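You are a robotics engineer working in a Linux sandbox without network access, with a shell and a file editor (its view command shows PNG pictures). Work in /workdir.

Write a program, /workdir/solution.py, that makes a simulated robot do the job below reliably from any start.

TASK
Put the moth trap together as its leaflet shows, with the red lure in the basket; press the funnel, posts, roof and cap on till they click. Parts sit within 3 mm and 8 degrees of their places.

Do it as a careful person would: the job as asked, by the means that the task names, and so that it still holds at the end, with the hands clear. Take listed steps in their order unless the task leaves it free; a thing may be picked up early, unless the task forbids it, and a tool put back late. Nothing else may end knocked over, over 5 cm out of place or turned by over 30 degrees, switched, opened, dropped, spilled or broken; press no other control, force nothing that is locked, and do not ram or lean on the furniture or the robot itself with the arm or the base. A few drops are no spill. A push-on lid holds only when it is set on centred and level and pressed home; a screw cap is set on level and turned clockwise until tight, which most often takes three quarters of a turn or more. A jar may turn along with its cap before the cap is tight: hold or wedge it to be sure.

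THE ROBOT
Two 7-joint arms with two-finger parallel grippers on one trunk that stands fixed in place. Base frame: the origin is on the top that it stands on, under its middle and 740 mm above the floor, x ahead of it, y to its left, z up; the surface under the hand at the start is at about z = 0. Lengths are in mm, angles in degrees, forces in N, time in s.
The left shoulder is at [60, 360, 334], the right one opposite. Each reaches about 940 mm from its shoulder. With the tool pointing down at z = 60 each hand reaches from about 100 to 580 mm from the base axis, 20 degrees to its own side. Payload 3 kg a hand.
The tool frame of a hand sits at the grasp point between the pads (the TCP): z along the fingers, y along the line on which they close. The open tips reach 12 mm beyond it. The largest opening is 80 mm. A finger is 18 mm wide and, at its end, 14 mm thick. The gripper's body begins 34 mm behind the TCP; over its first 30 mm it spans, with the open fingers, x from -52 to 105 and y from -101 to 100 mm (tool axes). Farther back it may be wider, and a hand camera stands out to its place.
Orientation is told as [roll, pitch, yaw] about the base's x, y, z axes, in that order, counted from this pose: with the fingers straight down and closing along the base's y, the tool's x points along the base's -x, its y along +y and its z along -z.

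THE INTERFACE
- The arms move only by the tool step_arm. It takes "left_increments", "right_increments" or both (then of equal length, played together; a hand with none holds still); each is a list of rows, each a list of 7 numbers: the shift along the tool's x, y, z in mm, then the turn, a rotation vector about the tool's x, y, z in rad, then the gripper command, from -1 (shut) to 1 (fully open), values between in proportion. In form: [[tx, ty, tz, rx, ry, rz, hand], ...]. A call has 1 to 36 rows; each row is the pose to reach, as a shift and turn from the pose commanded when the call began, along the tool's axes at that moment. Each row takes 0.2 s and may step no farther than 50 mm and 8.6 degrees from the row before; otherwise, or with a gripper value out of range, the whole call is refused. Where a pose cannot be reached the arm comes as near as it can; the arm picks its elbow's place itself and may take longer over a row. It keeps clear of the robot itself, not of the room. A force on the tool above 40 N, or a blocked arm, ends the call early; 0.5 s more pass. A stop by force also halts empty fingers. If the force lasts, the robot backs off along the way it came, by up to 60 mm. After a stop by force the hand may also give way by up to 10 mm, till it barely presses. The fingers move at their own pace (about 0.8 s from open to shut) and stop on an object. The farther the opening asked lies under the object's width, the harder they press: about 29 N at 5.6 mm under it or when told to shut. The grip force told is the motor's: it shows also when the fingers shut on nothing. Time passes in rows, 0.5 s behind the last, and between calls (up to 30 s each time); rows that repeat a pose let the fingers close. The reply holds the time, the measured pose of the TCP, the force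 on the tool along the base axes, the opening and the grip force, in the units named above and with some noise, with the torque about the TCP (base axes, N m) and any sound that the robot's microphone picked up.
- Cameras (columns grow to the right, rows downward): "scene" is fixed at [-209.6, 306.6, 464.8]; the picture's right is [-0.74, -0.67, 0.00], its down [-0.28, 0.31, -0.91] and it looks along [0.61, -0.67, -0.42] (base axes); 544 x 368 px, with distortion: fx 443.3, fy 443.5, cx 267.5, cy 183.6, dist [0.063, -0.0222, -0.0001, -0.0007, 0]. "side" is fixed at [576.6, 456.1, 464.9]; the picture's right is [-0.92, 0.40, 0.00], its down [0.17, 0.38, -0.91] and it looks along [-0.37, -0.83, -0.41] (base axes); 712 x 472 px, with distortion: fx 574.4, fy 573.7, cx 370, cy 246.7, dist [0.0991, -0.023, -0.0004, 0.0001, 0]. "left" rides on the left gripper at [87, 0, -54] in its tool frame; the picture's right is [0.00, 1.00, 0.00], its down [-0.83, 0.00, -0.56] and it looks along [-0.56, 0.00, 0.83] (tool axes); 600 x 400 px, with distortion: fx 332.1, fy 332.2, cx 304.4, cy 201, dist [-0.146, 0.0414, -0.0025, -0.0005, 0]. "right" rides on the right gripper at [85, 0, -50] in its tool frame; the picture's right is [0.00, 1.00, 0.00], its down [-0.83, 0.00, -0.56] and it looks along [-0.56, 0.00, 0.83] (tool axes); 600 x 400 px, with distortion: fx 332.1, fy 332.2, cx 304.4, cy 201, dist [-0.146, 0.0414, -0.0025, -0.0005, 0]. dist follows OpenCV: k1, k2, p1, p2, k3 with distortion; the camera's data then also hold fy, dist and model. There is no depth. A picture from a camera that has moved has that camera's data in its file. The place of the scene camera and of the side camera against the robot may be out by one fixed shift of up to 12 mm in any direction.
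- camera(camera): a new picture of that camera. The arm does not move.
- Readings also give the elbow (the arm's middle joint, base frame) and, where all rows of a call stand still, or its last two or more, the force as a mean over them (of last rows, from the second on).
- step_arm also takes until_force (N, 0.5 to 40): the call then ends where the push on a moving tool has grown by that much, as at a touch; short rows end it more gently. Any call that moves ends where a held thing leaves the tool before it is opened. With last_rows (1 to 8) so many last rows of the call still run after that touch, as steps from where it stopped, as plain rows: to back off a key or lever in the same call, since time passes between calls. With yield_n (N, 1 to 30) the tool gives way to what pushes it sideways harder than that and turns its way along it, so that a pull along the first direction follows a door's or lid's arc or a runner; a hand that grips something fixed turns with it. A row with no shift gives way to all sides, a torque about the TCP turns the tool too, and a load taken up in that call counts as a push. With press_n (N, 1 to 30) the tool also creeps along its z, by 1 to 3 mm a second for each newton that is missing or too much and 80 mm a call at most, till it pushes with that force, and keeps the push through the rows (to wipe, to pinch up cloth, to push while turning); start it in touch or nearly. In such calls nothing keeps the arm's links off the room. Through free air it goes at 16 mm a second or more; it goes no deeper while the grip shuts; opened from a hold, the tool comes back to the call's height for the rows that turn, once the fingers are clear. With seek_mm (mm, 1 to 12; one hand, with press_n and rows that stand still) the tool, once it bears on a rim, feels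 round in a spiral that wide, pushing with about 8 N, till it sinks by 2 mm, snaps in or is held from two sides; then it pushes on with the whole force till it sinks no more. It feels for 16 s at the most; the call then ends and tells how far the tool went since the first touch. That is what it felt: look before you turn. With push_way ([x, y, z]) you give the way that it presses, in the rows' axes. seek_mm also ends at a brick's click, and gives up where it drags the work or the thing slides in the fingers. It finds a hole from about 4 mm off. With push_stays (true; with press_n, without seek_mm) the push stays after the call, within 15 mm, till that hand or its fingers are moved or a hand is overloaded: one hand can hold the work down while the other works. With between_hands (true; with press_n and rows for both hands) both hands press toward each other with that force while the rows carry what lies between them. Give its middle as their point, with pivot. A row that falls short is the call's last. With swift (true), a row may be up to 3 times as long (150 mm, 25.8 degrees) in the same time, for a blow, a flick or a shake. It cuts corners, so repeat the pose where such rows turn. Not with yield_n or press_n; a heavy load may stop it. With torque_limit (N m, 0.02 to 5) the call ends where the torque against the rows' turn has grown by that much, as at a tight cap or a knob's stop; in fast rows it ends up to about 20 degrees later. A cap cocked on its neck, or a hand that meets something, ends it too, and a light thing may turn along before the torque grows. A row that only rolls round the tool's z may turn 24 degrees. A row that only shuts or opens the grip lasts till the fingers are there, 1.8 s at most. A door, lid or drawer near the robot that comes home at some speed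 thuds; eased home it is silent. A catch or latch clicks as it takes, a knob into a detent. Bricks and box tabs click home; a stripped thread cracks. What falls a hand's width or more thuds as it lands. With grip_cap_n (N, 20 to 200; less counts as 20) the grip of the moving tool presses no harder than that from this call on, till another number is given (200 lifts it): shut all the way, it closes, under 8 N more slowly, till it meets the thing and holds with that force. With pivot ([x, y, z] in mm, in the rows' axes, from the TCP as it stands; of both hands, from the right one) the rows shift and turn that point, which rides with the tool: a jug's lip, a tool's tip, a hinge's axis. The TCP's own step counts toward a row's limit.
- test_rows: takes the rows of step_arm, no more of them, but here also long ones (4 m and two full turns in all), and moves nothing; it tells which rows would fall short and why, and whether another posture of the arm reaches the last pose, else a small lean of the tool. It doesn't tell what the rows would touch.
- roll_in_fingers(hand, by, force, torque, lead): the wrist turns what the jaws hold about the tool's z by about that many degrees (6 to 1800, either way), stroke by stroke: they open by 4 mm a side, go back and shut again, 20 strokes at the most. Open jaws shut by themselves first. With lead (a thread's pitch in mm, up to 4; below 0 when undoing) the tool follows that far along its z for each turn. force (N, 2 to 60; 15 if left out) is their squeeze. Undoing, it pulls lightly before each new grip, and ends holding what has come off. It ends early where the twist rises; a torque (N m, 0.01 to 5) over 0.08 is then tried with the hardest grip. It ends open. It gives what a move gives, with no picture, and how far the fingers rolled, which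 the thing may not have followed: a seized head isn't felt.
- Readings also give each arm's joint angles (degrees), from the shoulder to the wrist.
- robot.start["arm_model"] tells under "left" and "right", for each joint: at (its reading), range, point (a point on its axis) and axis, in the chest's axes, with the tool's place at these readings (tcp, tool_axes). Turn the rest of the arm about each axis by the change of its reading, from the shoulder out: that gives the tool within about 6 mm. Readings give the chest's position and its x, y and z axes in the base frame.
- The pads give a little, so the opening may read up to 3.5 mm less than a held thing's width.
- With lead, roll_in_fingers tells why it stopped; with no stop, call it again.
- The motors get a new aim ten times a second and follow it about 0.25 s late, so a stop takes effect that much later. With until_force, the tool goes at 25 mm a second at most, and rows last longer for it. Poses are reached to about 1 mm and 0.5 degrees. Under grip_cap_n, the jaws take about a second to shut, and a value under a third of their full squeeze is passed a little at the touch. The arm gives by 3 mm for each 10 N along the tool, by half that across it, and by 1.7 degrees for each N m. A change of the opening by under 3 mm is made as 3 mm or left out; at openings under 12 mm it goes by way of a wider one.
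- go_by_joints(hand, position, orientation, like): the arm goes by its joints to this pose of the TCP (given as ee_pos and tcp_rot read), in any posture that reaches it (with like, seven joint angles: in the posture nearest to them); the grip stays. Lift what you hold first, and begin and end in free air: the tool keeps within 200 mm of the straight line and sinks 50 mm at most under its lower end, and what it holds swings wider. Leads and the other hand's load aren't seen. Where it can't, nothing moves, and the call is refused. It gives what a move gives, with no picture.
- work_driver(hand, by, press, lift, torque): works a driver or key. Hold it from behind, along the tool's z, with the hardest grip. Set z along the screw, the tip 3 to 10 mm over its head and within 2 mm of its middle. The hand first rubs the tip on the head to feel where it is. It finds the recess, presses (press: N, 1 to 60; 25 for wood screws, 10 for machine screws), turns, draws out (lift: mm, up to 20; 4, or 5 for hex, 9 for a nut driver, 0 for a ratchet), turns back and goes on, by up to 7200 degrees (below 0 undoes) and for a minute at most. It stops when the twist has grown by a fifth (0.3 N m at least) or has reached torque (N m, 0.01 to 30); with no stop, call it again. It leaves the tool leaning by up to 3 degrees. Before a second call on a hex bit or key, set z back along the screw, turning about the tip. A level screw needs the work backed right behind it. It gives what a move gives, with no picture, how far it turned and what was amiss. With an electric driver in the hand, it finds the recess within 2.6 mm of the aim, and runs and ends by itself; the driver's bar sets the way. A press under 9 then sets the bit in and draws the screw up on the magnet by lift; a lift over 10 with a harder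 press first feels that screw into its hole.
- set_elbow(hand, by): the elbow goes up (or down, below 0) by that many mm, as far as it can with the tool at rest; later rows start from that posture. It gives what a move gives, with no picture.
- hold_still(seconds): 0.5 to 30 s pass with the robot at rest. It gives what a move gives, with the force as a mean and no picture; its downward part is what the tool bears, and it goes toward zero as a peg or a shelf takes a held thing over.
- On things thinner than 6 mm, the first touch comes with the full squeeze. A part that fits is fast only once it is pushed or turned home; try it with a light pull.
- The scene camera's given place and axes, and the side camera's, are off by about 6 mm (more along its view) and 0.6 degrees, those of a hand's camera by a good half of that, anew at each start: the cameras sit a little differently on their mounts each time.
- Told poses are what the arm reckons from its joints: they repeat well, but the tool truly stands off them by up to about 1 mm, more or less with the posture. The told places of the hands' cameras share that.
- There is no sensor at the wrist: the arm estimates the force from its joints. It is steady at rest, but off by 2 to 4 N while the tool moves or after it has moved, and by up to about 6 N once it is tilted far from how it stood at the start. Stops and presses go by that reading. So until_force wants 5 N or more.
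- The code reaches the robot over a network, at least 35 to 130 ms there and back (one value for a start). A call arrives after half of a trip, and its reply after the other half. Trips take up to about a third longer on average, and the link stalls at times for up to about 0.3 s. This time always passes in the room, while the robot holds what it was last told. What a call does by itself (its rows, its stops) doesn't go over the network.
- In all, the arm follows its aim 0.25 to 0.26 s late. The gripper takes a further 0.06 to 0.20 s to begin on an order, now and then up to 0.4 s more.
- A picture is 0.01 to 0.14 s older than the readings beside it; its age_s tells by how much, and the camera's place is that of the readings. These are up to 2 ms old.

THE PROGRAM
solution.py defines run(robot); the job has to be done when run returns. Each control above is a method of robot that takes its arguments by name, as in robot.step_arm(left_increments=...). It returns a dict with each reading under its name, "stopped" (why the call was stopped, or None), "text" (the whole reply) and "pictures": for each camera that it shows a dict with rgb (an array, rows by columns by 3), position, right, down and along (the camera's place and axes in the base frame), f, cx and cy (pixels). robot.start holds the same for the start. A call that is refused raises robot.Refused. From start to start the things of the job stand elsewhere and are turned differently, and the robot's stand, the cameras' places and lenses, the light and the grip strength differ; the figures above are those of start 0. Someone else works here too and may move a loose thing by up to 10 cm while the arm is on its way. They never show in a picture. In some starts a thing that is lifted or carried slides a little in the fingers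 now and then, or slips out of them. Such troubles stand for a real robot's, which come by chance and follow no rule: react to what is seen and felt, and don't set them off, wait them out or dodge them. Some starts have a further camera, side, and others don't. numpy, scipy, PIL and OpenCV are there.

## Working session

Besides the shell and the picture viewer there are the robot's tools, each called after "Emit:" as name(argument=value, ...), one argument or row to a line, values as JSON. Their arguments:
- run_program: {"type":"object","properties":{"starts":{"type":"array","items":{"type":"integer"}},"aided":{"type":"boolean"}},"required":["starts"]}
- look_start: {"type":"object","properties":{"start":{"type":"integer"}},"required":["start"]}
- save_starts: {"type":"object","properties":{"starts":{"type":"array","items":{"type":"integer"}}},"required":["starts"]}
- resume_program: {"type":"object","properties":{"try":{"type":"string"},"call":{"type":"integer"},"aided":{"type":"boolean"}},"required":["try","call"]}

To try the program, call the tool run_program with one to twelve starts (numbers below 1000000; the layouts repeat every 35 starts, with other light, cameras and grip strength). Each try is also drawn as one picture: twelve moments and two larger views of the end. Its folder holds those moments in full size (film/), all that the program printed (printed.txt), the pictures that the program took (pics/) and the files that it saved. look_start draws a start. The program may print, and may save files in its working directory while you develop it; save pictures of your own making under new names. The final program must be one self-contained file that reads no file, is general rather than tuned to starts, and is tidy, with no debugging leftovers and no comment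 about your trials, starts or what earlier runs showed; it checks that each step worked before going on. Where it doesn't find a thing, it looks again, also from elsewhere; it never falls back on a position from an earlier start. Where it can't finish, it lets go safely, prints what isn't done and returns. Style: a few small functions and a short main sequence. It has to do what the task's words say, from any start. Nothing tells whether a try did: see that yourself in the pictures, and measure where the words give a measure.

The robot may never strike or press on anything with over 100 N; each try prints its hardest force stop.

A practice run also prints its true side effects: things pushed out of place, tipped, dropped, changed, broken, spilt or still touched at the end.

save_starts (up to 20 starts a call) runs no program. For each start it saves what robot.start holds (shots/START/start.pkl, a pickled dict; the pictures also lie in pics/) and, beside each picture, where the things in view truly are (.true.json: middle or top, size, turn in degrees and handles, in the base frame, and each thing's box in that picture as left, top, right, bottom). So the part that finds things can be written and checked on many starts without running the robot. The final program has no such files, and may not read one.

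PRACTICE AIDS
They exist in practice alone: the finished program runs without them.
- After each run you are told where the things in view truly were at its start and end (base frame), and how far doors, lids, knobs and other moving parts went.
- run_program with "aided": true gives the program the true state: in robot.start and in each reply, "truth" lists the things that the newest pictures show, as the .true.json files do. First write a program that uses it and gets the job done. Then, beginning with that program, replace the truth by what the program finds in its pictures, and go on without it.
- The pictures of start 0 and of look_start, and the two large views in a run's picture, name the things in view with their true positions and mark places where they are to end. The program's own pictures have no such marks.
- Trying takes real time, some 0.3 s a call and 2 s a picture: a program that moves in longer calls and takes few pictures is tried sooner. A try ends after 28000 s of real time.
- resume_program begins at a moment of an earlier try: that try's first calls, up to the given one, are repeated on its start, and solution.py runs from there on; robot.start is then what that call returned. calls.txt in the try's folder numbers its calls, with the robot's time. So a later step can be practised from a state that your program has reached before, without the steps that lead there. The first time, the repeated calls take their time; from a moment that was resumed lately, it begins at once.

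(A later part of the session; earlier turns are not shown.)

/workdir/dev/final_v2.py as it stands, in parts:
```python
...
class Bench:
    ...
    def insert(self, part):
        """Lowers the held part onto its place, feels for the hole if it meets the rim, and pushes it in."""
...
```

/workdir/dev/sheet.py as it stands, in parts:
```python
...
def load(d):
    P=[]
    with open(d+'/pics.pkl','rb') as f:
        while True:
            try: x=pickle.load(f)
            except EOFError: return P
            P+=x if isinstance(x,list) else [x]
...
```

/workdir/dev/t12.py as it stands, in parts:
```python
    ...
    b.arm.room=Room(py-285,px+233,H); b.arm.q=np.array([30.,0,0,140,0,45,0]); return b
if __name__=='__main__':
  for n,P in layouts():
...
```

View /workdir/v/a.png

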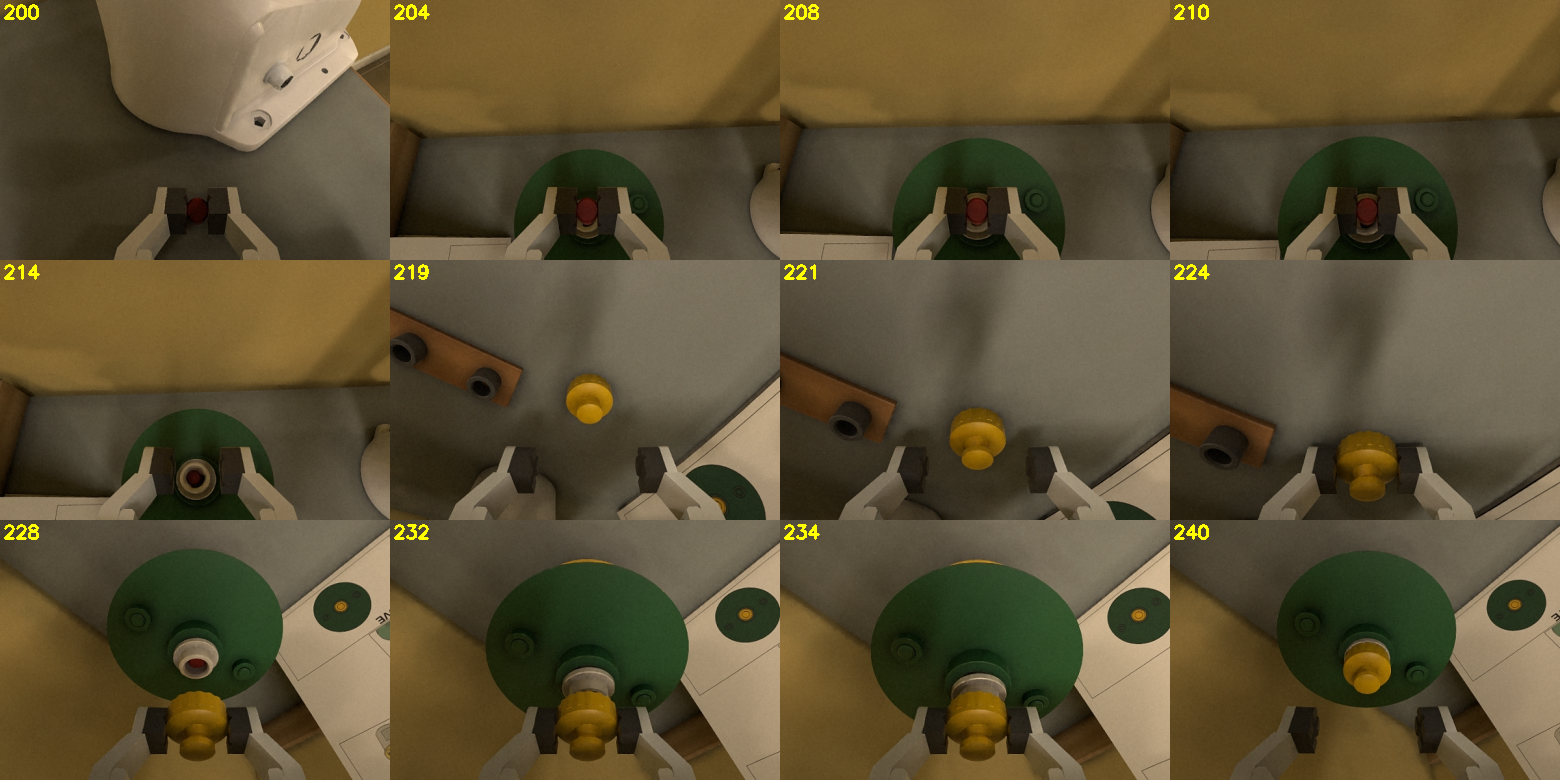

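View /workdir/v/b.png

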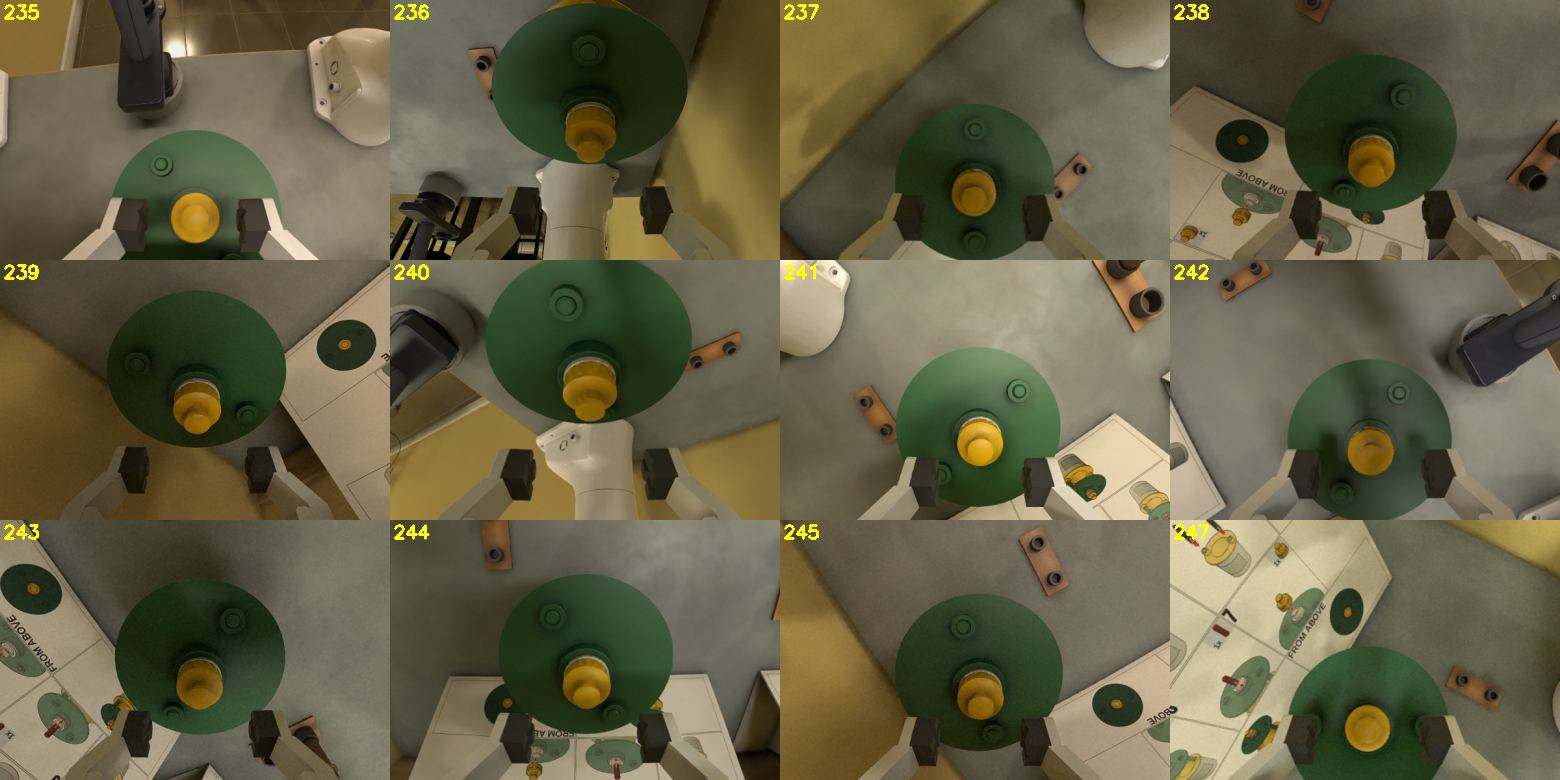

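Emit:
run_program(
  starts=[246,248,249,250,251,252,253,254,255,256,257,258],
  aided=false,
)

```text
start 246: the program ran to its end; ended at 322 s after 206 calls; force stops 0; side effects: none; picture: runs/028_start246/film.png
truly, at the start (base frame, mm): trap bucket middle [329.0, -187.0, 43.0], turned 92.0 degrees; lure basket middle [226.0, -145.0, 22.0], turned 175.0 degrees; red lure middle [368.0, -323.0, 16.0], turned 43.0 degrees; trap funnel middle [78.0, -163.0, 22.0], turned 41.0 degrees; roof post middle [238.0, -300.0, 39.0], turned -90.0 degrees; roof post middle [290.0, -300.0, 39.0], turned -90.0 degrees; trap roof middle [338.0, -16.0, 9.0], turned -92.0 degrees; basket cap middle [260.0, -414.0, 13.0], turned 101.0 degrees; leaflet middle [565.0, -200.0, 133.0], turned -90.0 degrees; cracked barrel middle [279.0, 135.0, 58.0], turned -90.0 degrees; dosing cup middle [304.0, 320.0, 185.0], turned -90.0 degrees; leaflet middle [563.0, 320.0, 133.0], turned -90.0 degrees
truly, at the end (base frame, mm): trap bucket middle [384.0, -167.0, 43.0], turned 79.0 degrees; lure basket middle [384.0, -166.0, 155.0], turned -157.0 degrees; trap funnel middle [384.0, -167.0, 81.0], turned 28.0 degrees; roof post middle [424.0, -145.0, 124.0], turned -170.0 degrees; roof post middle [343.0, -188.0, 124.0], turned -67.0 degrees; trap roof middle [384.0, -167.0, 155.0], turned -152.0 degrees; basket cap middle [384.0, -166.0, 180.0], turned 95.0 degrees; dosing cup middle [304.0, 320.0, 185.0], turned -90.0 degrees; leaflet middle [565.0, -200.0, 133.0], turned -90.0 degrees; hand sprayer middle [304.0, 319.0, 79.0], turned -90.0 degrees; leaflet middle [563.0, 320.0, 133.0], turned -90.0 degrees
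The trap is together.

start 248: the program ran to its end; ended at 336 s after 209 calls; force stops 0; side effects: none; picture: runs/028_start248/film.png
truly, at the start (base frame, mm): trap bucket middle [409.0, -207.0, 43.0], turned 41.0 degrees; lure basket middle [358.0, -449.0, 22.0], turned -26.0 degrees; red lure middle [237.0, -313.0, 16.0], turned 39.0 degrees; trap funnel middle [163.0, -111.0, 22.0], turned -80.0 degrees; roof post middle [288.0, -300.0, 39.0], turned -90.0 degrees; roof post middle [340.0, -300.0, 39.0], turned -90.0 degrees; trap roof middle [398.0, 1.0, 9.0], turned -101.0 degrees; basket cap middle [293.0, -138.0, 13.0], turned -143.0 degrees; leaflet middle [621.0, -207.0, 133.0], turned -90.0 degrees; cracked barrel middle [329.0, 135.0, 58.0], turned -90.0 degrees; leaflet middle [613.0, 320.0, 133.0], turned -90.0 degrees; hand sprayer middle [354.0, 319.0, 79.0], turned -90.0 degrees
truly, at the end (base frame, mm): trap bucket middle [437.0, -159.0, 43.0], turned 24.0 degrees; lure basket middle [438.0, -158.0, 155.0], turned 17.0 degrees; red lure middle [438.0, -157.0, 154.0], turned -5.0 degrees; trap funnel middle [437.0, -159.0, 81.0], turned -150.0 degrees; roof post middle [477.0, -136.0, 124.0], turned 179.0 degrees; roof post middle [397.0, -182.0, 124.0], turned -61.0 degrees; trap roof middle [437.0, -159.0, 155.0], turned -150.0 degrees; basket cap middle [438.0, -158.0, 180.0], turned -113.0 degrees; leaflet middle [621.0, -207.0, 133.0], turned -90.0 degrees; hand sprayer middle [354.0, 319.0, 79.0], turned -90.0 degrees
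The trap is together.

start 249: the program ran to its end; ended at 300 s after 205 calls; force stops 0; side effects: none; picture: runs/028_start249/film.png
truly, at the start (base frame, mm): trap bucket middle [317.0, -159.0, 43.0], turned -85.0 degrees; lure basket middle [453.0, -421.0, 22.0], turned 123.0 degrees; red lure middle [438.0, -266.0, 16.0], turned 61.0 degrees; trap funnel middle [251.0, 41.0, 22.0], turned -157.0 degrees; roof post middle [288.0, -250.0, 39.0], turned -90.0 degrees; roof post middle [340.0, -250.0, 39.0], turned -90.0 degrees; trap roof middle [427.0, 3.0, 9.0], turned -97.0 degrees; basket cap middle [248.0, -428.0, 13.0], turned -157.0 degrees; leaflet middle [615.0, -150.0, 133.0], turned -90.0 degrees
truly, at the end (base frame, mm): trap bucket middle [304.0, -113.0, 43.0], turned -85.0 degrees; lure basket middle [304.0, -113.0, 155.0], turned 169.0 degrees; red lure middle [302.0, -112.0, 154.0], turned 99.0 degrees; trap funnel middle [304.0, -113.0, 81.0], turned 178.0 degrees; roof post middle [258.0, -111.0, 124.0], turned -93.0 degrees; roof post middle [350.0, -115.0, 124.0], turned -95.0 degrees; trap roof middle [304.0, -113.0, 155.0], turned 178.0 degrees; basket cap middle [304.0, -113.0, 180.0], turned -69.0 degrees; dosing cup middle [354.0, 370.0, 185.0], turned -90.0 degrees; lock ring middle [354.0, 370.0, 159.0], turned -90.0 degrees; leaflet middle [615.0, -150.0, 133.0], turned -90.0 degrees; hand sprayer middle [354.0, 369.0, 79.0], turned -90.0 degrees; leaflet middle [613.0, 370.0, 133.0], turned -90.0 degrees
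The trap is together.

start 250: the program ran to its end; ended at 280 s after 188 calls; force stops 0; side effects: none; picture: runs/028_start250/film.png
truly, at the start (base frame, mm): trap bucket middle [252.0, -55.0, 43.0], turned 177.0 degrees; lure basket middle [424.0, -347.0, 22.0], turned 41.0 degrees; red lure middle [254.0, -471.0, 16.0], turned 168.0 degrees; trap funnel middle [192.0, -231.0, 22.0], turned 41.0 degrees; roof post middle [288.0, -350.0, 39.0], turned -90.0 degrees; roof post middle [340.0, -350.0, 39.0], turned -90.0 degrees; trap roof middle [432.0, -110.0, 9.0], turned -90.0 degrees; basket cap middle [444.0, -289.0, 13.0], turned -74.0 degrees; leaflet middle [616.0, -252.0, 133.0], turned -90.0 degrees; cracked barrel middle [329.0, 85.0, 58.0], turned -90.0 degrees; dosing cup middle [354.0, 270.0, 185.0], turned -90.0 degrees; lock ring middle [354.0, 270.0, 159.0], turned -90.0 degrees
truly, at the end (base frame, mm): trap bucket middle [252.0, -55.0, 43.0], turned 177.0 degrees; lure basket middle [252.0, -54.0, 155.0], turned 101.0 degrees; red lure middle [252.0, -54.0, 154.0], turned 177.0 degrees; trap funnel middle [252.0, -55.0, 81.0], turned 14.0 degrees; roof post middle [297.0, -44.0, 124.0], turned 147.0 degrees; roof post middle [208.0, -66.0, 124.0], turned -82.0 degrees; trap roof middle [252.0, -55.0, 155.0], turned 14.0 degrees; basket cap middle [252.0, -54.0, 180.0], turned -29.0 degrees; dosing cup middle [354.0, 270.0, 185.0], turned -90.0 degrees; lock ring middle [354.0, 270.0, 159.0], turned -90.0 degrees; leaflet middle [616.0, -252.0, 133.0], turned -90.0 degrees; hand sprayer middle [354.0, 269.0, 79.0], turned -90.0 degrees
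The trap is together.

start 251: the program ran to its end; ended at 318 s after 213 calls; force stops 0; side effects: none; picture: runs/028_start251/film.png
truly, at the start (base frame, mm): trap bucket middle [374.0, -164.0, 43.0], turned -12.0 degrees; lure basket middle [257.0, -147.0, 22.0], turned -1.0 degrees; red lure middle [401.0, -300.0, 16.0], turned 55.0 degrees; trap funnel middle [158.0, 4.0, 22.0], turned 36.0 degrees; roof post middle [288.0, -250.0, 39.0], turned -90.0 degrees; roof post middle [340.0, -250.0, 39.0], turned -90.0 degrees; trap roof middle [382.0, 16.0, 9.0], turned 125.0 degrees; basket cap middle [289.0, -322.0, 13.0], turned 96.0 degrees; leaflet middle [618.0, -160.0, 133.0], turned -89.0 degrees; cracked barrel middle [329.0, 185.0, 58.0], turned -90.0 degrees
truly, at the end (base frame, mm): trap bucket middle [410.0, -125.0, 43.0], turned 4.0 degrees; lure basket middle [411.0, -124.0, 155.0], turned 4.0 degrees; trap funnel middle [410.0, -125.0, 81.0], turned 17.0 degrees; roof post middle [454.0, -111.0, 124.0], turned -76.0 degrees; roof post middle [366.0, -138.0, 124.0], turned -74.0 degrees; trap roof middle [410.0, -125.0, 155.0], turned -163.0 degrees; basket cap middle [411.0, -124.0, 180.0], turned 113.0 degrees; dosing cup middle [354.0, 370.0, 185.0], turned -90.0 degrees; lock ring middle [354.0, 370.0, 159.0], turned -90.0 degrees; hand sprayer middle [354.0, 369.0, 79.0], turned -90.0 degrees; leaflet middle [618.0, -160.0, 133.0], turned -89.0 degrees; leaflet middle [613.0, 370.0, 133.0], turned -90.0 degrees
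The trap is together.

start 252: the program ran to its end; ended at 398 s after 274 calls; force stops 0; side effects: none; picture: runs/028_start252/film.png
truly, at the start (base frame, mm): trap bucket middle [182.0, -161.0, 43.0], turned -171.0 degrees; lure basket middle [376.0, -241.0, 22.0], turned -167.0 degrees; red lure middle [273.0, -417.0, 16.0], turned -177.0 degrees; trap funnel middle [182.0, -7.0, 22.0], turned -13.0 degrees; roof post middle [238.0, -250.0, 39.0], turned -90.0 degrees; roof post middle [290.0, -250.0, 39.0], turned -90.0 degrees; trap roof middle [354.0, -51.0, 9.0], turned -72.0 degrees; basket cap middle [395.0, -430.0, 13.0], turned 178.0 degrees; leaflet middle [565.0, -150.0, 133.0], turned -90.0 degrees; cracked barrel middle [279.0, 185.0, 58.0], turned -90.0 degrees; leaflet middle [563.0, 370.0, 133.0], turned -90.0 degrees
truly, at the end (base frame, mm): trap bucket middle [246.0, -115.0, 43.0], turned -154.0 degrees; lure basket middle [246.0, -115.0, 155.0], turned -106.0 degrees; red lure middle [247.0, -115.0, 154.0], turned 152.0 degrees; trap funnel middle [246.0, -115.0, 81.0], turned -43.0 degrees; roof post middle [212.0, -84.0, 124.0], turned 1.0 degrees; roof post middle [279.0, -147.0, 124.0], turned -110.0 degrees; trap roof middle [246.0, -115.0, 155.0], turned 137.0 degrees; basket cap middle [246.0, -115.0, 180.0], turned -151.0 degrees; dosing cup middle [304.0, 370.0, 185.0], turned -90.0 degrees; leaflet middle [565.0, -150.0, 133.0], turned -90.0 degrees; lock ring middle [304.0, 370.0, 159.0], turned -90.0 degrees; hand sprayer middle [304.0, 369.0, 79.0], turned -90.0 degrees; leaflet middle [563.0, 370.0, 133.0], turned -90.0 degrees
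Again, as the funnel is nowhere to be seen
The trap is together.

start 253: the program ran to its end; ended at 307 s after 207 calls; force stops 0; side effects: none; picture: runs/028_start253/film.png
truly, at the start (base frame, mm): trap bucket middle [341.0, -143.0, 43.0], turned -88.0 degrees; lure basket middle [389.0, -369.0, 22.0], turned -163.0 degrees; red lure middle [448.0, -203.0, 16.0], turned -96.0 degrees; trap funnel middle [187.0, -21.0, 22.0], turned -68.0 degrees; roof post middle [288.0, -250.0, 39.0], turned -90.0 degrees; roof post middle [340.0, -250.0, 39.0], turned -90.0 degrees; trap roof middle [398.0, 18.0, 9.0], turned -67.0 degrees; basket cap middle [373.0, -307.0, 13.0], turned 21.0 degrees; leaflet middle [616.0, -147.0, 133.0], turned -90.0 degrees; leaflet middle [613.0, 370.0, 133.0], turned -90.0 degrees; cracked barrel middle [329.0, 185.0, 58.0], turned -90.0 degrees
truly, at the end (base frame, mm): trap bucket middle [310.0, -104.0, 43.0], turned -83.0 degrees; lure basket middle [311.0, -104.0, 155.0], turned -138.0 degrees; red lure middle [312.0, -105.0, 154.0], turned -97.0 degrees; trap funnel middle [310.0, -104.0, 81.0], turned 177.0 degrees; roof post middle [264.0, -102.0, 124.0], turned -94.0 degrees; roof post middle [356.0, -106.0, 124.0], turned -93.0 degrees; trap roof middle [310.0, -104.0, 155.0], turned -3.0 degrees; basket cap middle [311.0, -104.0, 180.0], turned 17.0 degrees; dosing cup middle [354.0, 370.0, 185.0], turned -90.0 degrees; leaflet middle [616.0, -147.0, 133.0], turned -90.0 degrees; hand sprayer middle [354.0, 369.0, 79.0], turned -90.0 degrees; leaflet middle [613.0, 370.0, 133.0], turned -90.0 degrees
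The trap is together.

start 254: the program ran to its end; ended at 384 s after 236 calls; force stops 0; side effects: none; picture: runs/028_start254/film.png
truly, at the start (base frame, mm): trap bucket middle [241.0, -343.0, 43.0], turned -169.0 degrees; lure basket middle [107.0, -486.0, 22.0], turned -100.0 degrees; red lure middle [394.0, -440.0, 16.0], turned 103.0 degrees; trap funnel middle [175.0, -179.0, 22.0], turned -145.0 degrees; roof post middle [288.0, -450.0, 39.0], turned -90.0 degrees; roof post middle [340.0, -450.0, 39.0], turned -90.0 degrees; trap roof middle [405.0, -280.0, 9.0], turned -90.0 degrees; basket cap middle [386.0, -548.0, 13.0], turned -117.0 degrees; leaflet middle [620.0, -348.0, 133.0], turned -91.0 degrees; dosing cup middle [354.0, 170.0, 185.0], turned -90.0 degrees; cracked barrel middle [329.0, -15.0, 58.0], turned -90.0 degrees; leaflet middle [613.0, 170.0, 133.0], turned -90.0 degrees; lock ring middle [354.0, 170.0, 159.0], turned -90.0 degrees; hand sprayer middle [354.0, 169.0, 79.0], turned -90.0 degrees
truly, at the end (base frame, mm): trap bucket middle [455.0, -128.0, 43.0], turned 164.0 degrees; lure basket middle [456.0, -127.0, 155.0], turned -102.0 degrees; red lure middle [457.0, -126.0, 154.0], turned 124.0 degrees; trap funnel middle [455.0, -128.0, 81.0], turned -174.0 degrees; roof post middle [409.0, -132.0, 124.0], turned -82.0 degrees; roof post middle [501.0, -123.0, 124.0], turned -144.0 degrees; trap roof middle [455.0, -128.0, 155.0], turned 5.0 degrees; basket cap middle [456.0, -127.0, 180.0], turned -51.0 degrees; dosing cup middle [354.0, 170.0, 185.0], turned -90.0 degrees; leaflet middle [620.0, -348.0, 133.0], turned -91.0 degrees; lock ring middle [354.0, 170.0, 159.0], turned -90.0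 degrees; cracked barrel middle [329.0, -15.0, 58.0], turned -84.0 degrees
Again, as the part slipped out of the fingers
The trap is together.

start 255: the program ran to its end; ended at 389 s after 255 calls; force stops 0; side effects: none; picture: runs/028_start255/film.png
truly, at the start (base frame, mm): trap bucket middle [388.0, -151.0, 43.0], turned 116.0 degrees; lure basket middle [142.0, -230.0, 22.0], turned 52.0 degrees; red lure middle [258.0, -72.0, 16.0], turned 113.0 degrees; trap funnel middle [133.0, -70.0, 22.0], turned 5.0 degrees; roof post middle [288.0, -250.0, 39.0], turned -90.0 degrees; roof post middle [340.0, -250.0, 39.0], turned -90.0 degrees; trap roof middle [336.0, 34.0, 9.0], turned -84.0 degrees; basket cap middle [346.0, -322.0, 13.0], turned -138.0 degrees; leaflet middle [615.0, -150.0, 133.0], turned -90.0 degrees; cracked barrel middle [329.0, 185.0, 58.0], turned -90.0 degrees
truly, at the end (base frame, mm): trap bucket middle [410.0, -131.0, 43.0], turned 115.0 degrees; lure basket middle [410.0, -131.0, 155.0], turned 112.0 degrees; red lure middle [412.0, -129.0, 154.0], turned -147.0 degrees; trap funnel middle [410.0, -131.0, 81.0], turned -178.0 degrees; roof post middle [456.0, -130.0, 124.0], turned -92.0 degrees; roof post middle [364.0, -132.0, 124.0], turned -92.0 degrees; trap roof middle [410.0, -131.0, 155.0], turned -179.0 degrees; basket cap middle [410.0, -131.0, 180.0], turned -135.0 degrees; leaflet middle [615.0, -150.0, 133.0], turned -90.0 degrees; leaflet middle [613.0, 370.0, 133.0], turned -90.0 degrees
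Again, as the part slipped out of the fingers
Again, as the fingers did not close well on the red lure
The trap is together.

start 256: the program ran to its end; ended at 302 s after 205 calls; force stops 0; side effects: none; picture: runs/028_start256/film.png
truly, at the start (base frame, mm): trap bucket middle [169.0, -180.0, 43.0], turned 86.0 degrees; lure basket middle [361.0, -399.0, 22.0], turned 114.0 degrees; red lure middle [341.0, -342.0, 16.0], turned -146.0 degrees; trap funnel middle [182.0, -47.0, 22.0], turned -90.0 degrees; roof post middle [288.0, -250.0, 39.0], turned -90.0 degrees; roof post middle [340.0, -250.0, 39.0], turned -90.0 degrees; trap roof middle [353.0, -41.0, 9.0], turned -93.0 degrees; basket cap middle [395.0, -209.0, 13.0], turned -29.0 degrees; leaflet middle [615.0, -150.0, 133.0], turned -90.0 degrees; cracked barrel middle [329.0, 185.0, 58.0], turned -90.0 degrees
truly, at the end (base frame, mm): trap bucket middle [211.0, 88.0, 43.0], turned -148.0 degrees; lure basket middle [211.0, 88.0, 155.0], turned 116.0 degrees; red lure middle [212.0, 87.0, 154.0], turned -143.0 degrees; trap funnel middle [211.0, 88.0, 81.0], turned -58.0 degrees; roof post middle [236.0, 49.0, 124.0], turned -165.0 degrees; roof post middle [186.0, 126.0, 124.0], turned 82.0 degrees; trap roof middle [211.0, 88.0, 155.0], turned -58.0 degrees; basket cap middle [211.0, 88.0, 180.0], turned 19.0 degrees; hand sprayer middle [354.0, 369.0, 79.0], turned -90.0 degrees; leaflet middle [615.0, -150.0, 133.0], turned -90.0 degrees; cracked barrel middle [329.0, 185.0, 58.0], turned -90.0 degrees; leaflet middle [613.0, 370.0, 133.0], turned -90.0 degrees
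The trap is together.

start 257: the program ran to its end; ended at 294 s after 204 calls; force stops 0; side effects: none; picture: runs/028_start257/film.png
truly, at the start (base frame, mm): trap bucket middle [204.0, -224.0, 43.0], turned 168.0 degrees; lure basket middle [439.0, -212.0, 22.0], turned 54.0 degrees; red lure middle [462.0, -319.0, 16.0], turned 152.0 degrees; trap funnel middle [251.0, 13.0, 22.0], turned -172.0 degrees; roof post middle [288.0, -250.0, 39.0], turned -90.0 degrees; roof post middle [340.0, -250.0, 39.0], turned -90.0 degrees; trap roof middle [417.0, -48.0, 9.0], turned -101.0 degrees; basket cap middle [416.0, -346.0, 13.0], turned -138.0 degrees; leaflet middle [620.0, -157.0, 133.0], turned -90.0 degrees
truly, at the end (base frame, mm): trap bucket middle [294.0, -120.0, 43.0], turned -178.0 degrees; lure basket middle [293.0, -120.0, 155.0], turned 45.0 degrees; red lure middle [293.0, -121.0, 154.0], turned 179.0 degrees; trap funnel middle [294.0, -120.0, 81.0], turned 47.0 degrees; roof post middle [262.0, -153.0, 124.0], turned -62.0 degrees; roof post middle [326.0, -87.0, 124.0], turned -90.0 degrees; trap roof middle [294.0, -120.0, 155.0], turned -133.0 degrees; basket cap middle [293.0, -120.0, 180.0], turned -89.0 degrees; dosing cup middle [354.0, 370.0, 185.0], turned -90.0 degrees; leaflet middle [620.0, -157.0, 133.0], turned -90.0 degrees; hand sprayer middle [354.0, 369.0, 79.0], turned -90.0 degrees; leaflet middle [613.0, 370.0, 133.0], turned -90.0 degrees
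The trap is together.

start 258: the program ran to its end; ended at 321 s after 207 calls; force stops 0; side effects: none; picture: runs/028_start258/film.png
truly, at the start (base frame, mm): trap bucket middle [337.0, -145.0, 43.0], turned -86.0 degrees; lure basket middle [462.0, -187.0, 22.0], turned 179.0 degrees; red lure middle [396.0, -223.0, 16.0], turned 83.0 degrees; trap funnel middle [184.0, -33.0, 22.0], turned -97.0 degrees; roof post middle [288.0, -250.0, 39.0], turned -90.0 degrees; roof post middle [340.0, -250.0, 39.0], turned -90.0 degrees; trap roof middle [398.0, 9.0, 9.0], turned -80.0 degrees; basket cap middle [433.0, -330.0, 13.0], turned -64.0 degrees; leaflet middle [615.0, -150.0, 133.0], turned -90.0 degrees; leaflet middle [613.0, 370.0, 133.0], turned -90.0 degrees; cracked barrel middle [329.0, 185.0, 58.0], turned -90.0 degrees; dosing cup middle [354.0, 370.0, 185.0], turned -90.0 degrees
truly, at the end (base frame, mm): trap bucket middle [301.0, -112.0, 43.0], turned -84.0 degrees; lure basket middle [302.0, -111.0, 155.0], turned -147.0 degrees; red lure middle [301.0, -111.0, 154.0], turned 124.0 degrees; trap funnel middle [301.0, -112.0, 81.0], turned -149.0 degrees; roof post middle [262.0, -136.0, 124.0], turned -63.0 degrees; roof post middle [340.0, -88.0, 124.0], turned -36.0 degrees; trap roof middle [301.0, -112.0, 155.0], turned -148.0 degrees; basket cap middle [302.0, -111.0, 180.0], turned -17.0 degrees; dosing cup middle [354.0, 370.0, 185.0], turned -90.0 degrees; leaflet middle [615.0, -150.0, 133.0], turned -90.0 degrees; leaflet middle [613.0, 370.0, 133.0], turned -90.0 degrees
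The trap is together.
```

```bash
cd /workdir; cat > dev/ps.py <<'EOF'
# ps.py run first_call last_call ncol width out  : sheet of a final-build run's pictures, labelled by call
import glob,cv2,sys,numpy as np
def items(run,a,b):
    fs=sorted(glob.glob('/workdir/runs/%s/pics/*_right.png'%run))[1:]
    cams=[l.split() for l in open('/workdir/runs/%s/calls.txt'%run) if 'camera' in l]
    return [(f,'%s %ss'%(c[0],c[1])) for f,c in zip(fs,cams) if a<=int(c[0])<=b]
def sheet(items,n,w,out):
    ims=[]
    for f,c in items:
        im=cv2.resize(cv2.imread(f),(w,w*2//3),interpolation=cv2.INTER_AREA); cv2.putText(im,c,(3,16),0,.5,(0,255,255),1); ims.append(im)
    while len(ims)%n: ims.append(ims[0]*0)
    cv2.imwrite(out,np.vstack([np.hstack(ims[i:i+n]) for i in range(0,len(ims),n)]))
if __name__=='__main__':
    sheet(items(sys.argv[1],int(sys.argv[2]),int(sys.argv[3])),int(sys.argv[4]),int(sys.argv[5]),sys.argv[6])
EOF
python3 dev/ps.py 028_start252 0 125 7 225 v/a.png; python3 dev/ps.py 028_start254 0 300 9 175 v/b.png; cd dev; python3 -c "
from ps import *
sheet([x for r in ('028_start246','028_start251') for x in [items(r,0,999)[i] for i in (-8,-4,-1)]],6,260,'/workdir/v/c.png')"
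```

```text
(no output)
```

View /workdir/v/c.png

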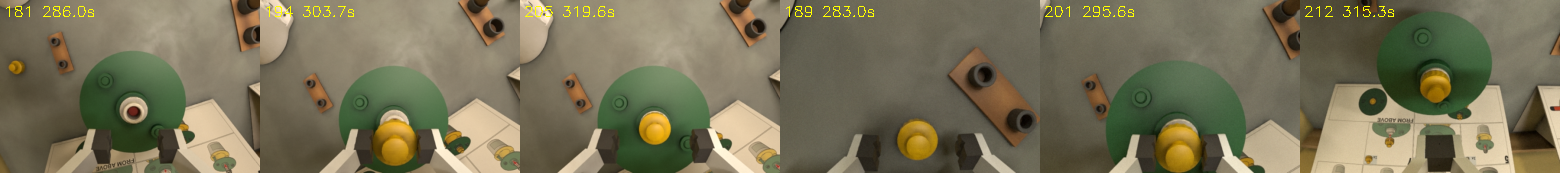

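View /workdir/v/a.png

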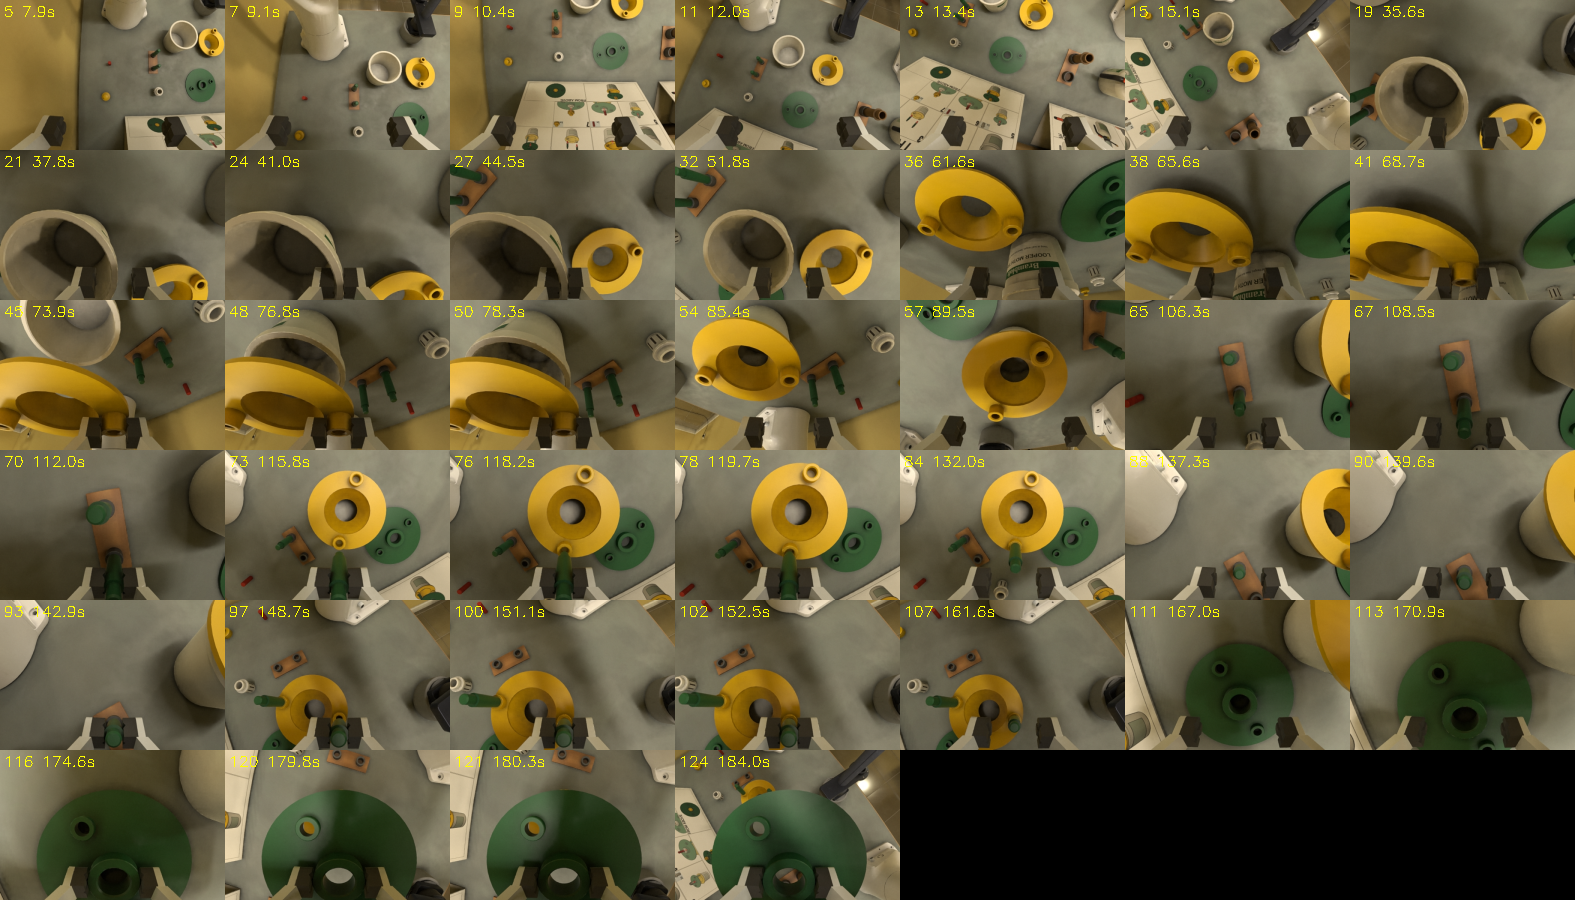

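View /workdir/v/b.png

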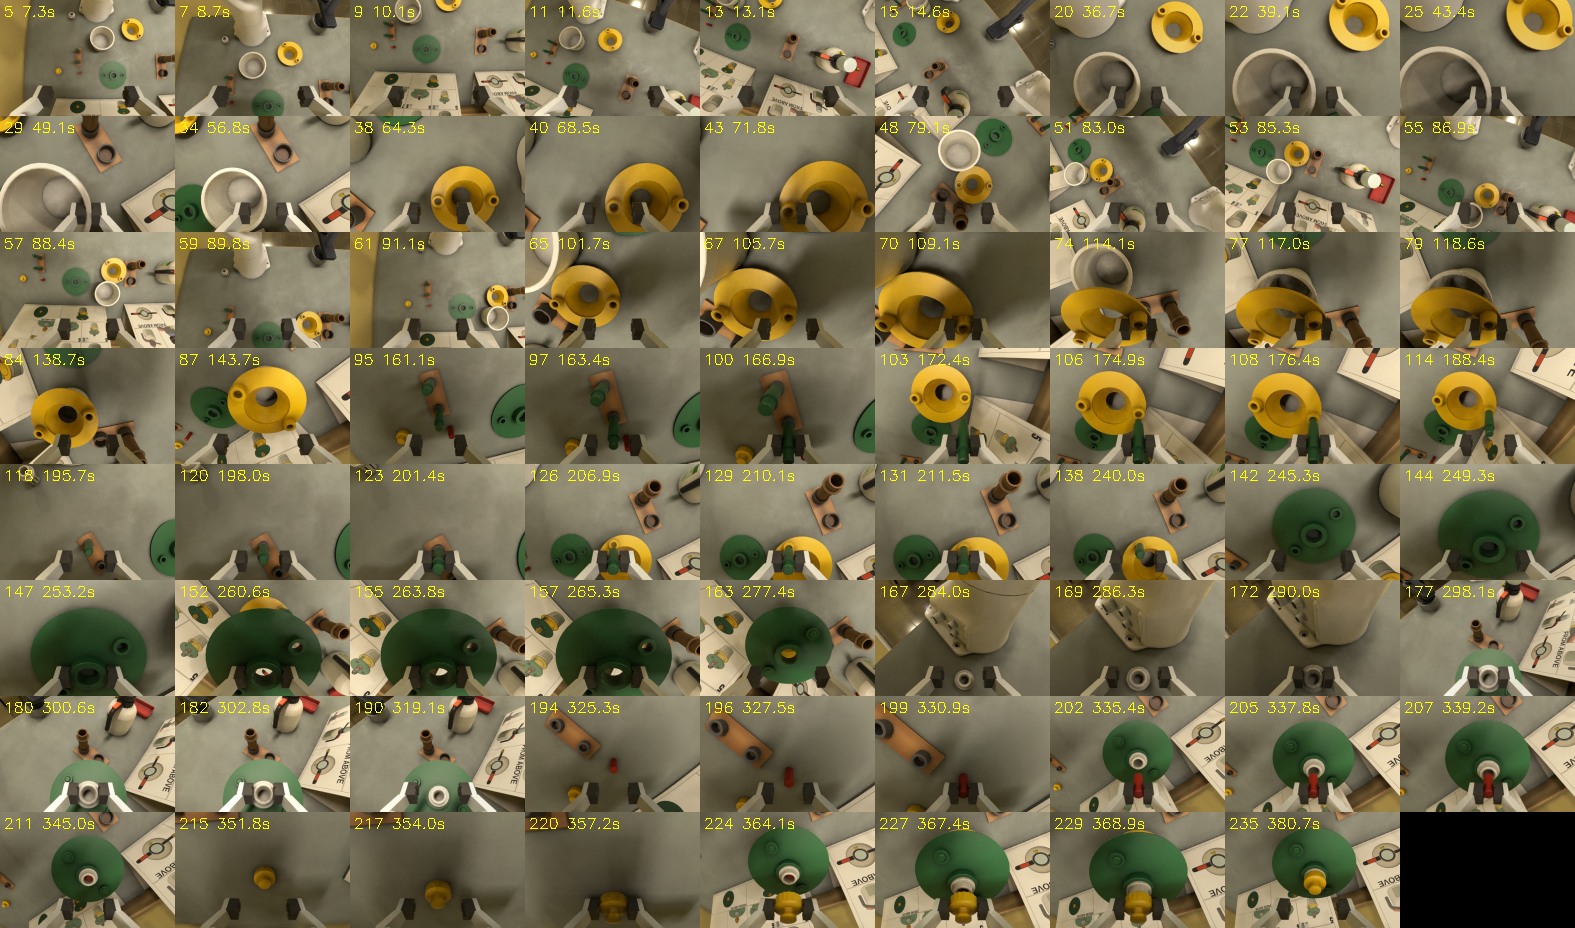

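```bash
cd /workdir/dev; python3 - <<'EOF'
from ps import *
import json,sys
sys.path.insert(0,'/workdir')
import importlib.util
spec=importlib.util.spec_from_file_location('s','/workdir/dev/final_v2.py'); s=importlib.util.module_from_spec(spec); spec.loader.exec_module(s)
np.set_printoptions(suppress=True,precision=1)
f0=sorted(glob.glob('/workdir/runs/028_start252/pics/*_right.json'))
it=items('028_start252',110,200)
for f,c in it:
    j=json.load(open(f[:-3]+'json')); print(c,np.round(j['position']),np.round(j['along'],2),np.round(j['right'],2))
sheet(it[3:]+items('028_start251',178,187)[-1:]+items('028_start251',195,200)[:1],8,195,'/workdir/v/a.png')
EOF
cd ..; for f in runs/02[236]*/log.txt; do echo $f $(sed -n '/===== roof/,/===== basket/p' $f | grep "^   trap\|choose" | cut -c1-14 | tr -d '\n'); done
```

```text
111 167.0s [ 343. -106.  154.] [ 0.   0.2 -1. ] [-1.   0.2  0. ]
113 170.9s [ 342. -106.  122.] [ 0.   0.2 -1. ] [-1.   0.2  0. ]
116 174.6s [ 341. -106.  103.] [ 0.   0.2 -1. ] [-1.   0.2 -0. ]
120 179.8s [ 255. -151.  293.] [-0.   0.2 -1. ] [-1.  -0.3 -0. ]
121 180.3s [ 255. -150.  293.] [-0.   0.2 -1. ] [-1.  -0.3 -0. ]
124 184.0s [242.  53. 477.] [-0.1 -0.1 -1. ] [-0.8  0.6 -0. ]
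126 186.3s [372. -17. 467.] [ 0.1  0.  -1. ] [-0.3  0.9 -0. ]
128 187.7s [ 313. -110.  478.] [-0.1 -0.  -1. ] [-0.3  0.9  0. ]
130 189.1s [ 374. -220.  466.] [ 0.2 -0.  -1. ] [-0.  1. -0.]
132 190.4s [ 315. -299.  441.] [-0.3 -0.  -1. ] [ 0.  1. -0.]
134 192.4s [ 368. -400.  476.] [-0.1  0.  -1. ] [0. 1. 0.]
140 208.0s [  91. -159.  286.] [ 0.3  0.5 -0.8] [-0.4 -0.7 -0.5]
144 217.2s [ 272. -159.  287.] [-0.3  0.5 -0.8] [-1.  -0.1  0.3]
146 219.7s [359.  -7. 287.] [-0.5  0.  -0.8] [-0. -1.  0.]
148 221.8s [271. 146. 286.] [-0.3 -0.5 -0.8] [ 0.9 -0.5 -0. ]
151 229.9s [ 95. 147. 287.] [ 0.3 -0.5 -0.8] [ 0.5  0.8 -0.3]
153 233.6s [  69. -114.  287.] [ 0.5 -0.  -0.8] [-0.7  0.5 -0.5]
156 237.7s [ 335. -269.  287.] [-0.3  0.5 -0.8] [-1.  -0.1  0.3]
158 240.3s [ 422. -116.  286.] [-0.5  0.  -0.8] [-0. -1.  0.]
160 242.3s [334.  37. 286.] [-0.3 -0.5 -0.8] [ 0.9 -0.5  0. ]
163 250.5s [159.  38. 286.] [ 0.3 -0.5 -0.8] [ 0.5  0.8 -0.3]
166 255.1s [299. -38. 154.] [ 0.2 -0.  -1. ] [ 0.2  1.  -0. ]
171 262.7s [298. -38. 154.] [ 0.2 -0.  -1. ] [ 0.2  1.  -0. ]
174 265.8s [372. -18. 468.] [ 0.1  0.  -1. ] [-0.3  0.9  0. ]
178 276.5s [399.  36. 103.] [-0.3 -0.6 -0.7] [ 0.9 -0.5 -0. ]
180 280.5s [399.  35.  71.] [-0.3 -0.6 -0.7] [ 0.9 -0.5 -0. ]
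183 283.6s [399.  35.  53.] [-0.3 -0.6 -0.7] [ 0.9 -0.5  0. ]
187 289.1s [ 318. -114.  258.] [-0.7 -0.  -0.7] [ 0. -1.  0.]
190 291.7s [ 343. -114.  224.] [-0.7 -0.  -0.7] [ 0. -1.  0.]
192 293.3s [ 342. -112.  217.] [-0.7 -0.  -0.7] [ 0. -1.  0.]
197 302.6s [ 341. -114.  244.] [-0.7 -0.  -0.7] [ 0. -1.  0.]
runs/022_start177/log.txt choose 4 ga trap 0.49 [ trap 0.0 [- trap 0.0 [- trap 0.38 [
runs/022_start184/log.txt choose 3 ga choose 2 ga trap 0.51 [ trap 0.55 [ trap 0.58 [ trap 0.32 [
runs/022_start190/log.txt choose 3 ga trap 0.51 [ trap 0.52 [ trap 0.64 [ trap 0.35 [
runs/022_start193/log.txt choose 4 ga trap 0.51 [ trap 0.44 [ trap 0.49 [ trap 0.37 [
runs/022_start200/log.txt choose 4 ga trap 0.53 [ trap 0.52 [ trap 0.65 [ trap 0.33 [
runs/022_start204/log.txt choose 4 ga trap 0.41 [ trap 0.7 [ trap 0.66 [ trap 0.34 [
runs/022_start207/log.txt choose 3 ga trap 0.5 [- trap 0.48 [ trap 0.54 [ trap 0.36 [
runs/022_start210/log.txt choose 3 ga trap 0.56 [ trap 0.52 [ trap 0.65 [ trap 0.39 [
runs/023_start211/log.txt choose 3 ga trap 0.5 [- trap 0.48 [ trap 0.62 [ trap 0.31 [
runs/023_start213/log.txt choose 3 ga trap 0.43 [ trap 0.43 [ trap 0.48 [ trap 0.38 [
runs/023_start214/log.txt choose 4 ga trap 0.51 [ trap 0.48 [ trap 0.52 [ trap 0.34 [
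runs/023_start215/log.txt choose 3 ga trap 0.49 [ trap 0.44 [ trap 0.57 [ trap 0.31 [
runs/023_start216/log.txt choose 2 ga trap 0.47 [ trap 0.43 [ trap 0.47 [ trap 0.36 [
runs/023_start217/log.txt choose 3 ga trap 0.43 [ trap 0.0 [- trap 0.0 [- trap 0.34 [
runs/023_start218/log.txt choose 4 ga trap 0.53 [ trap 0.52 [ trap 0.53 [ trap 0.34 [
runs/023_start220/log.txt choose 3 ga trap 0.45 [ trap 0.46 [ trap 0.56 [ trap 0.31 [
runs/023_start221/log.txt choose 2 ga trap 0.52 [ trap 0.46 [ trap 0.6 [- trap 0.38 [
runs/023_start222/log.txt choose 3 ga trap 0.45 [ trap 0.73 [ trap 0.72 [ trap 0.35 [
runs/026_start228/log.txt choose 5 ga trap 0.51 [ trap 0.45 [ trap 0.49 [ trap 0.34 [
runs/026_start230/log.txt choose 3 ga trap 0.48 [ trap 0.47 [ trap 0.52 [ trap 0.37 [
```

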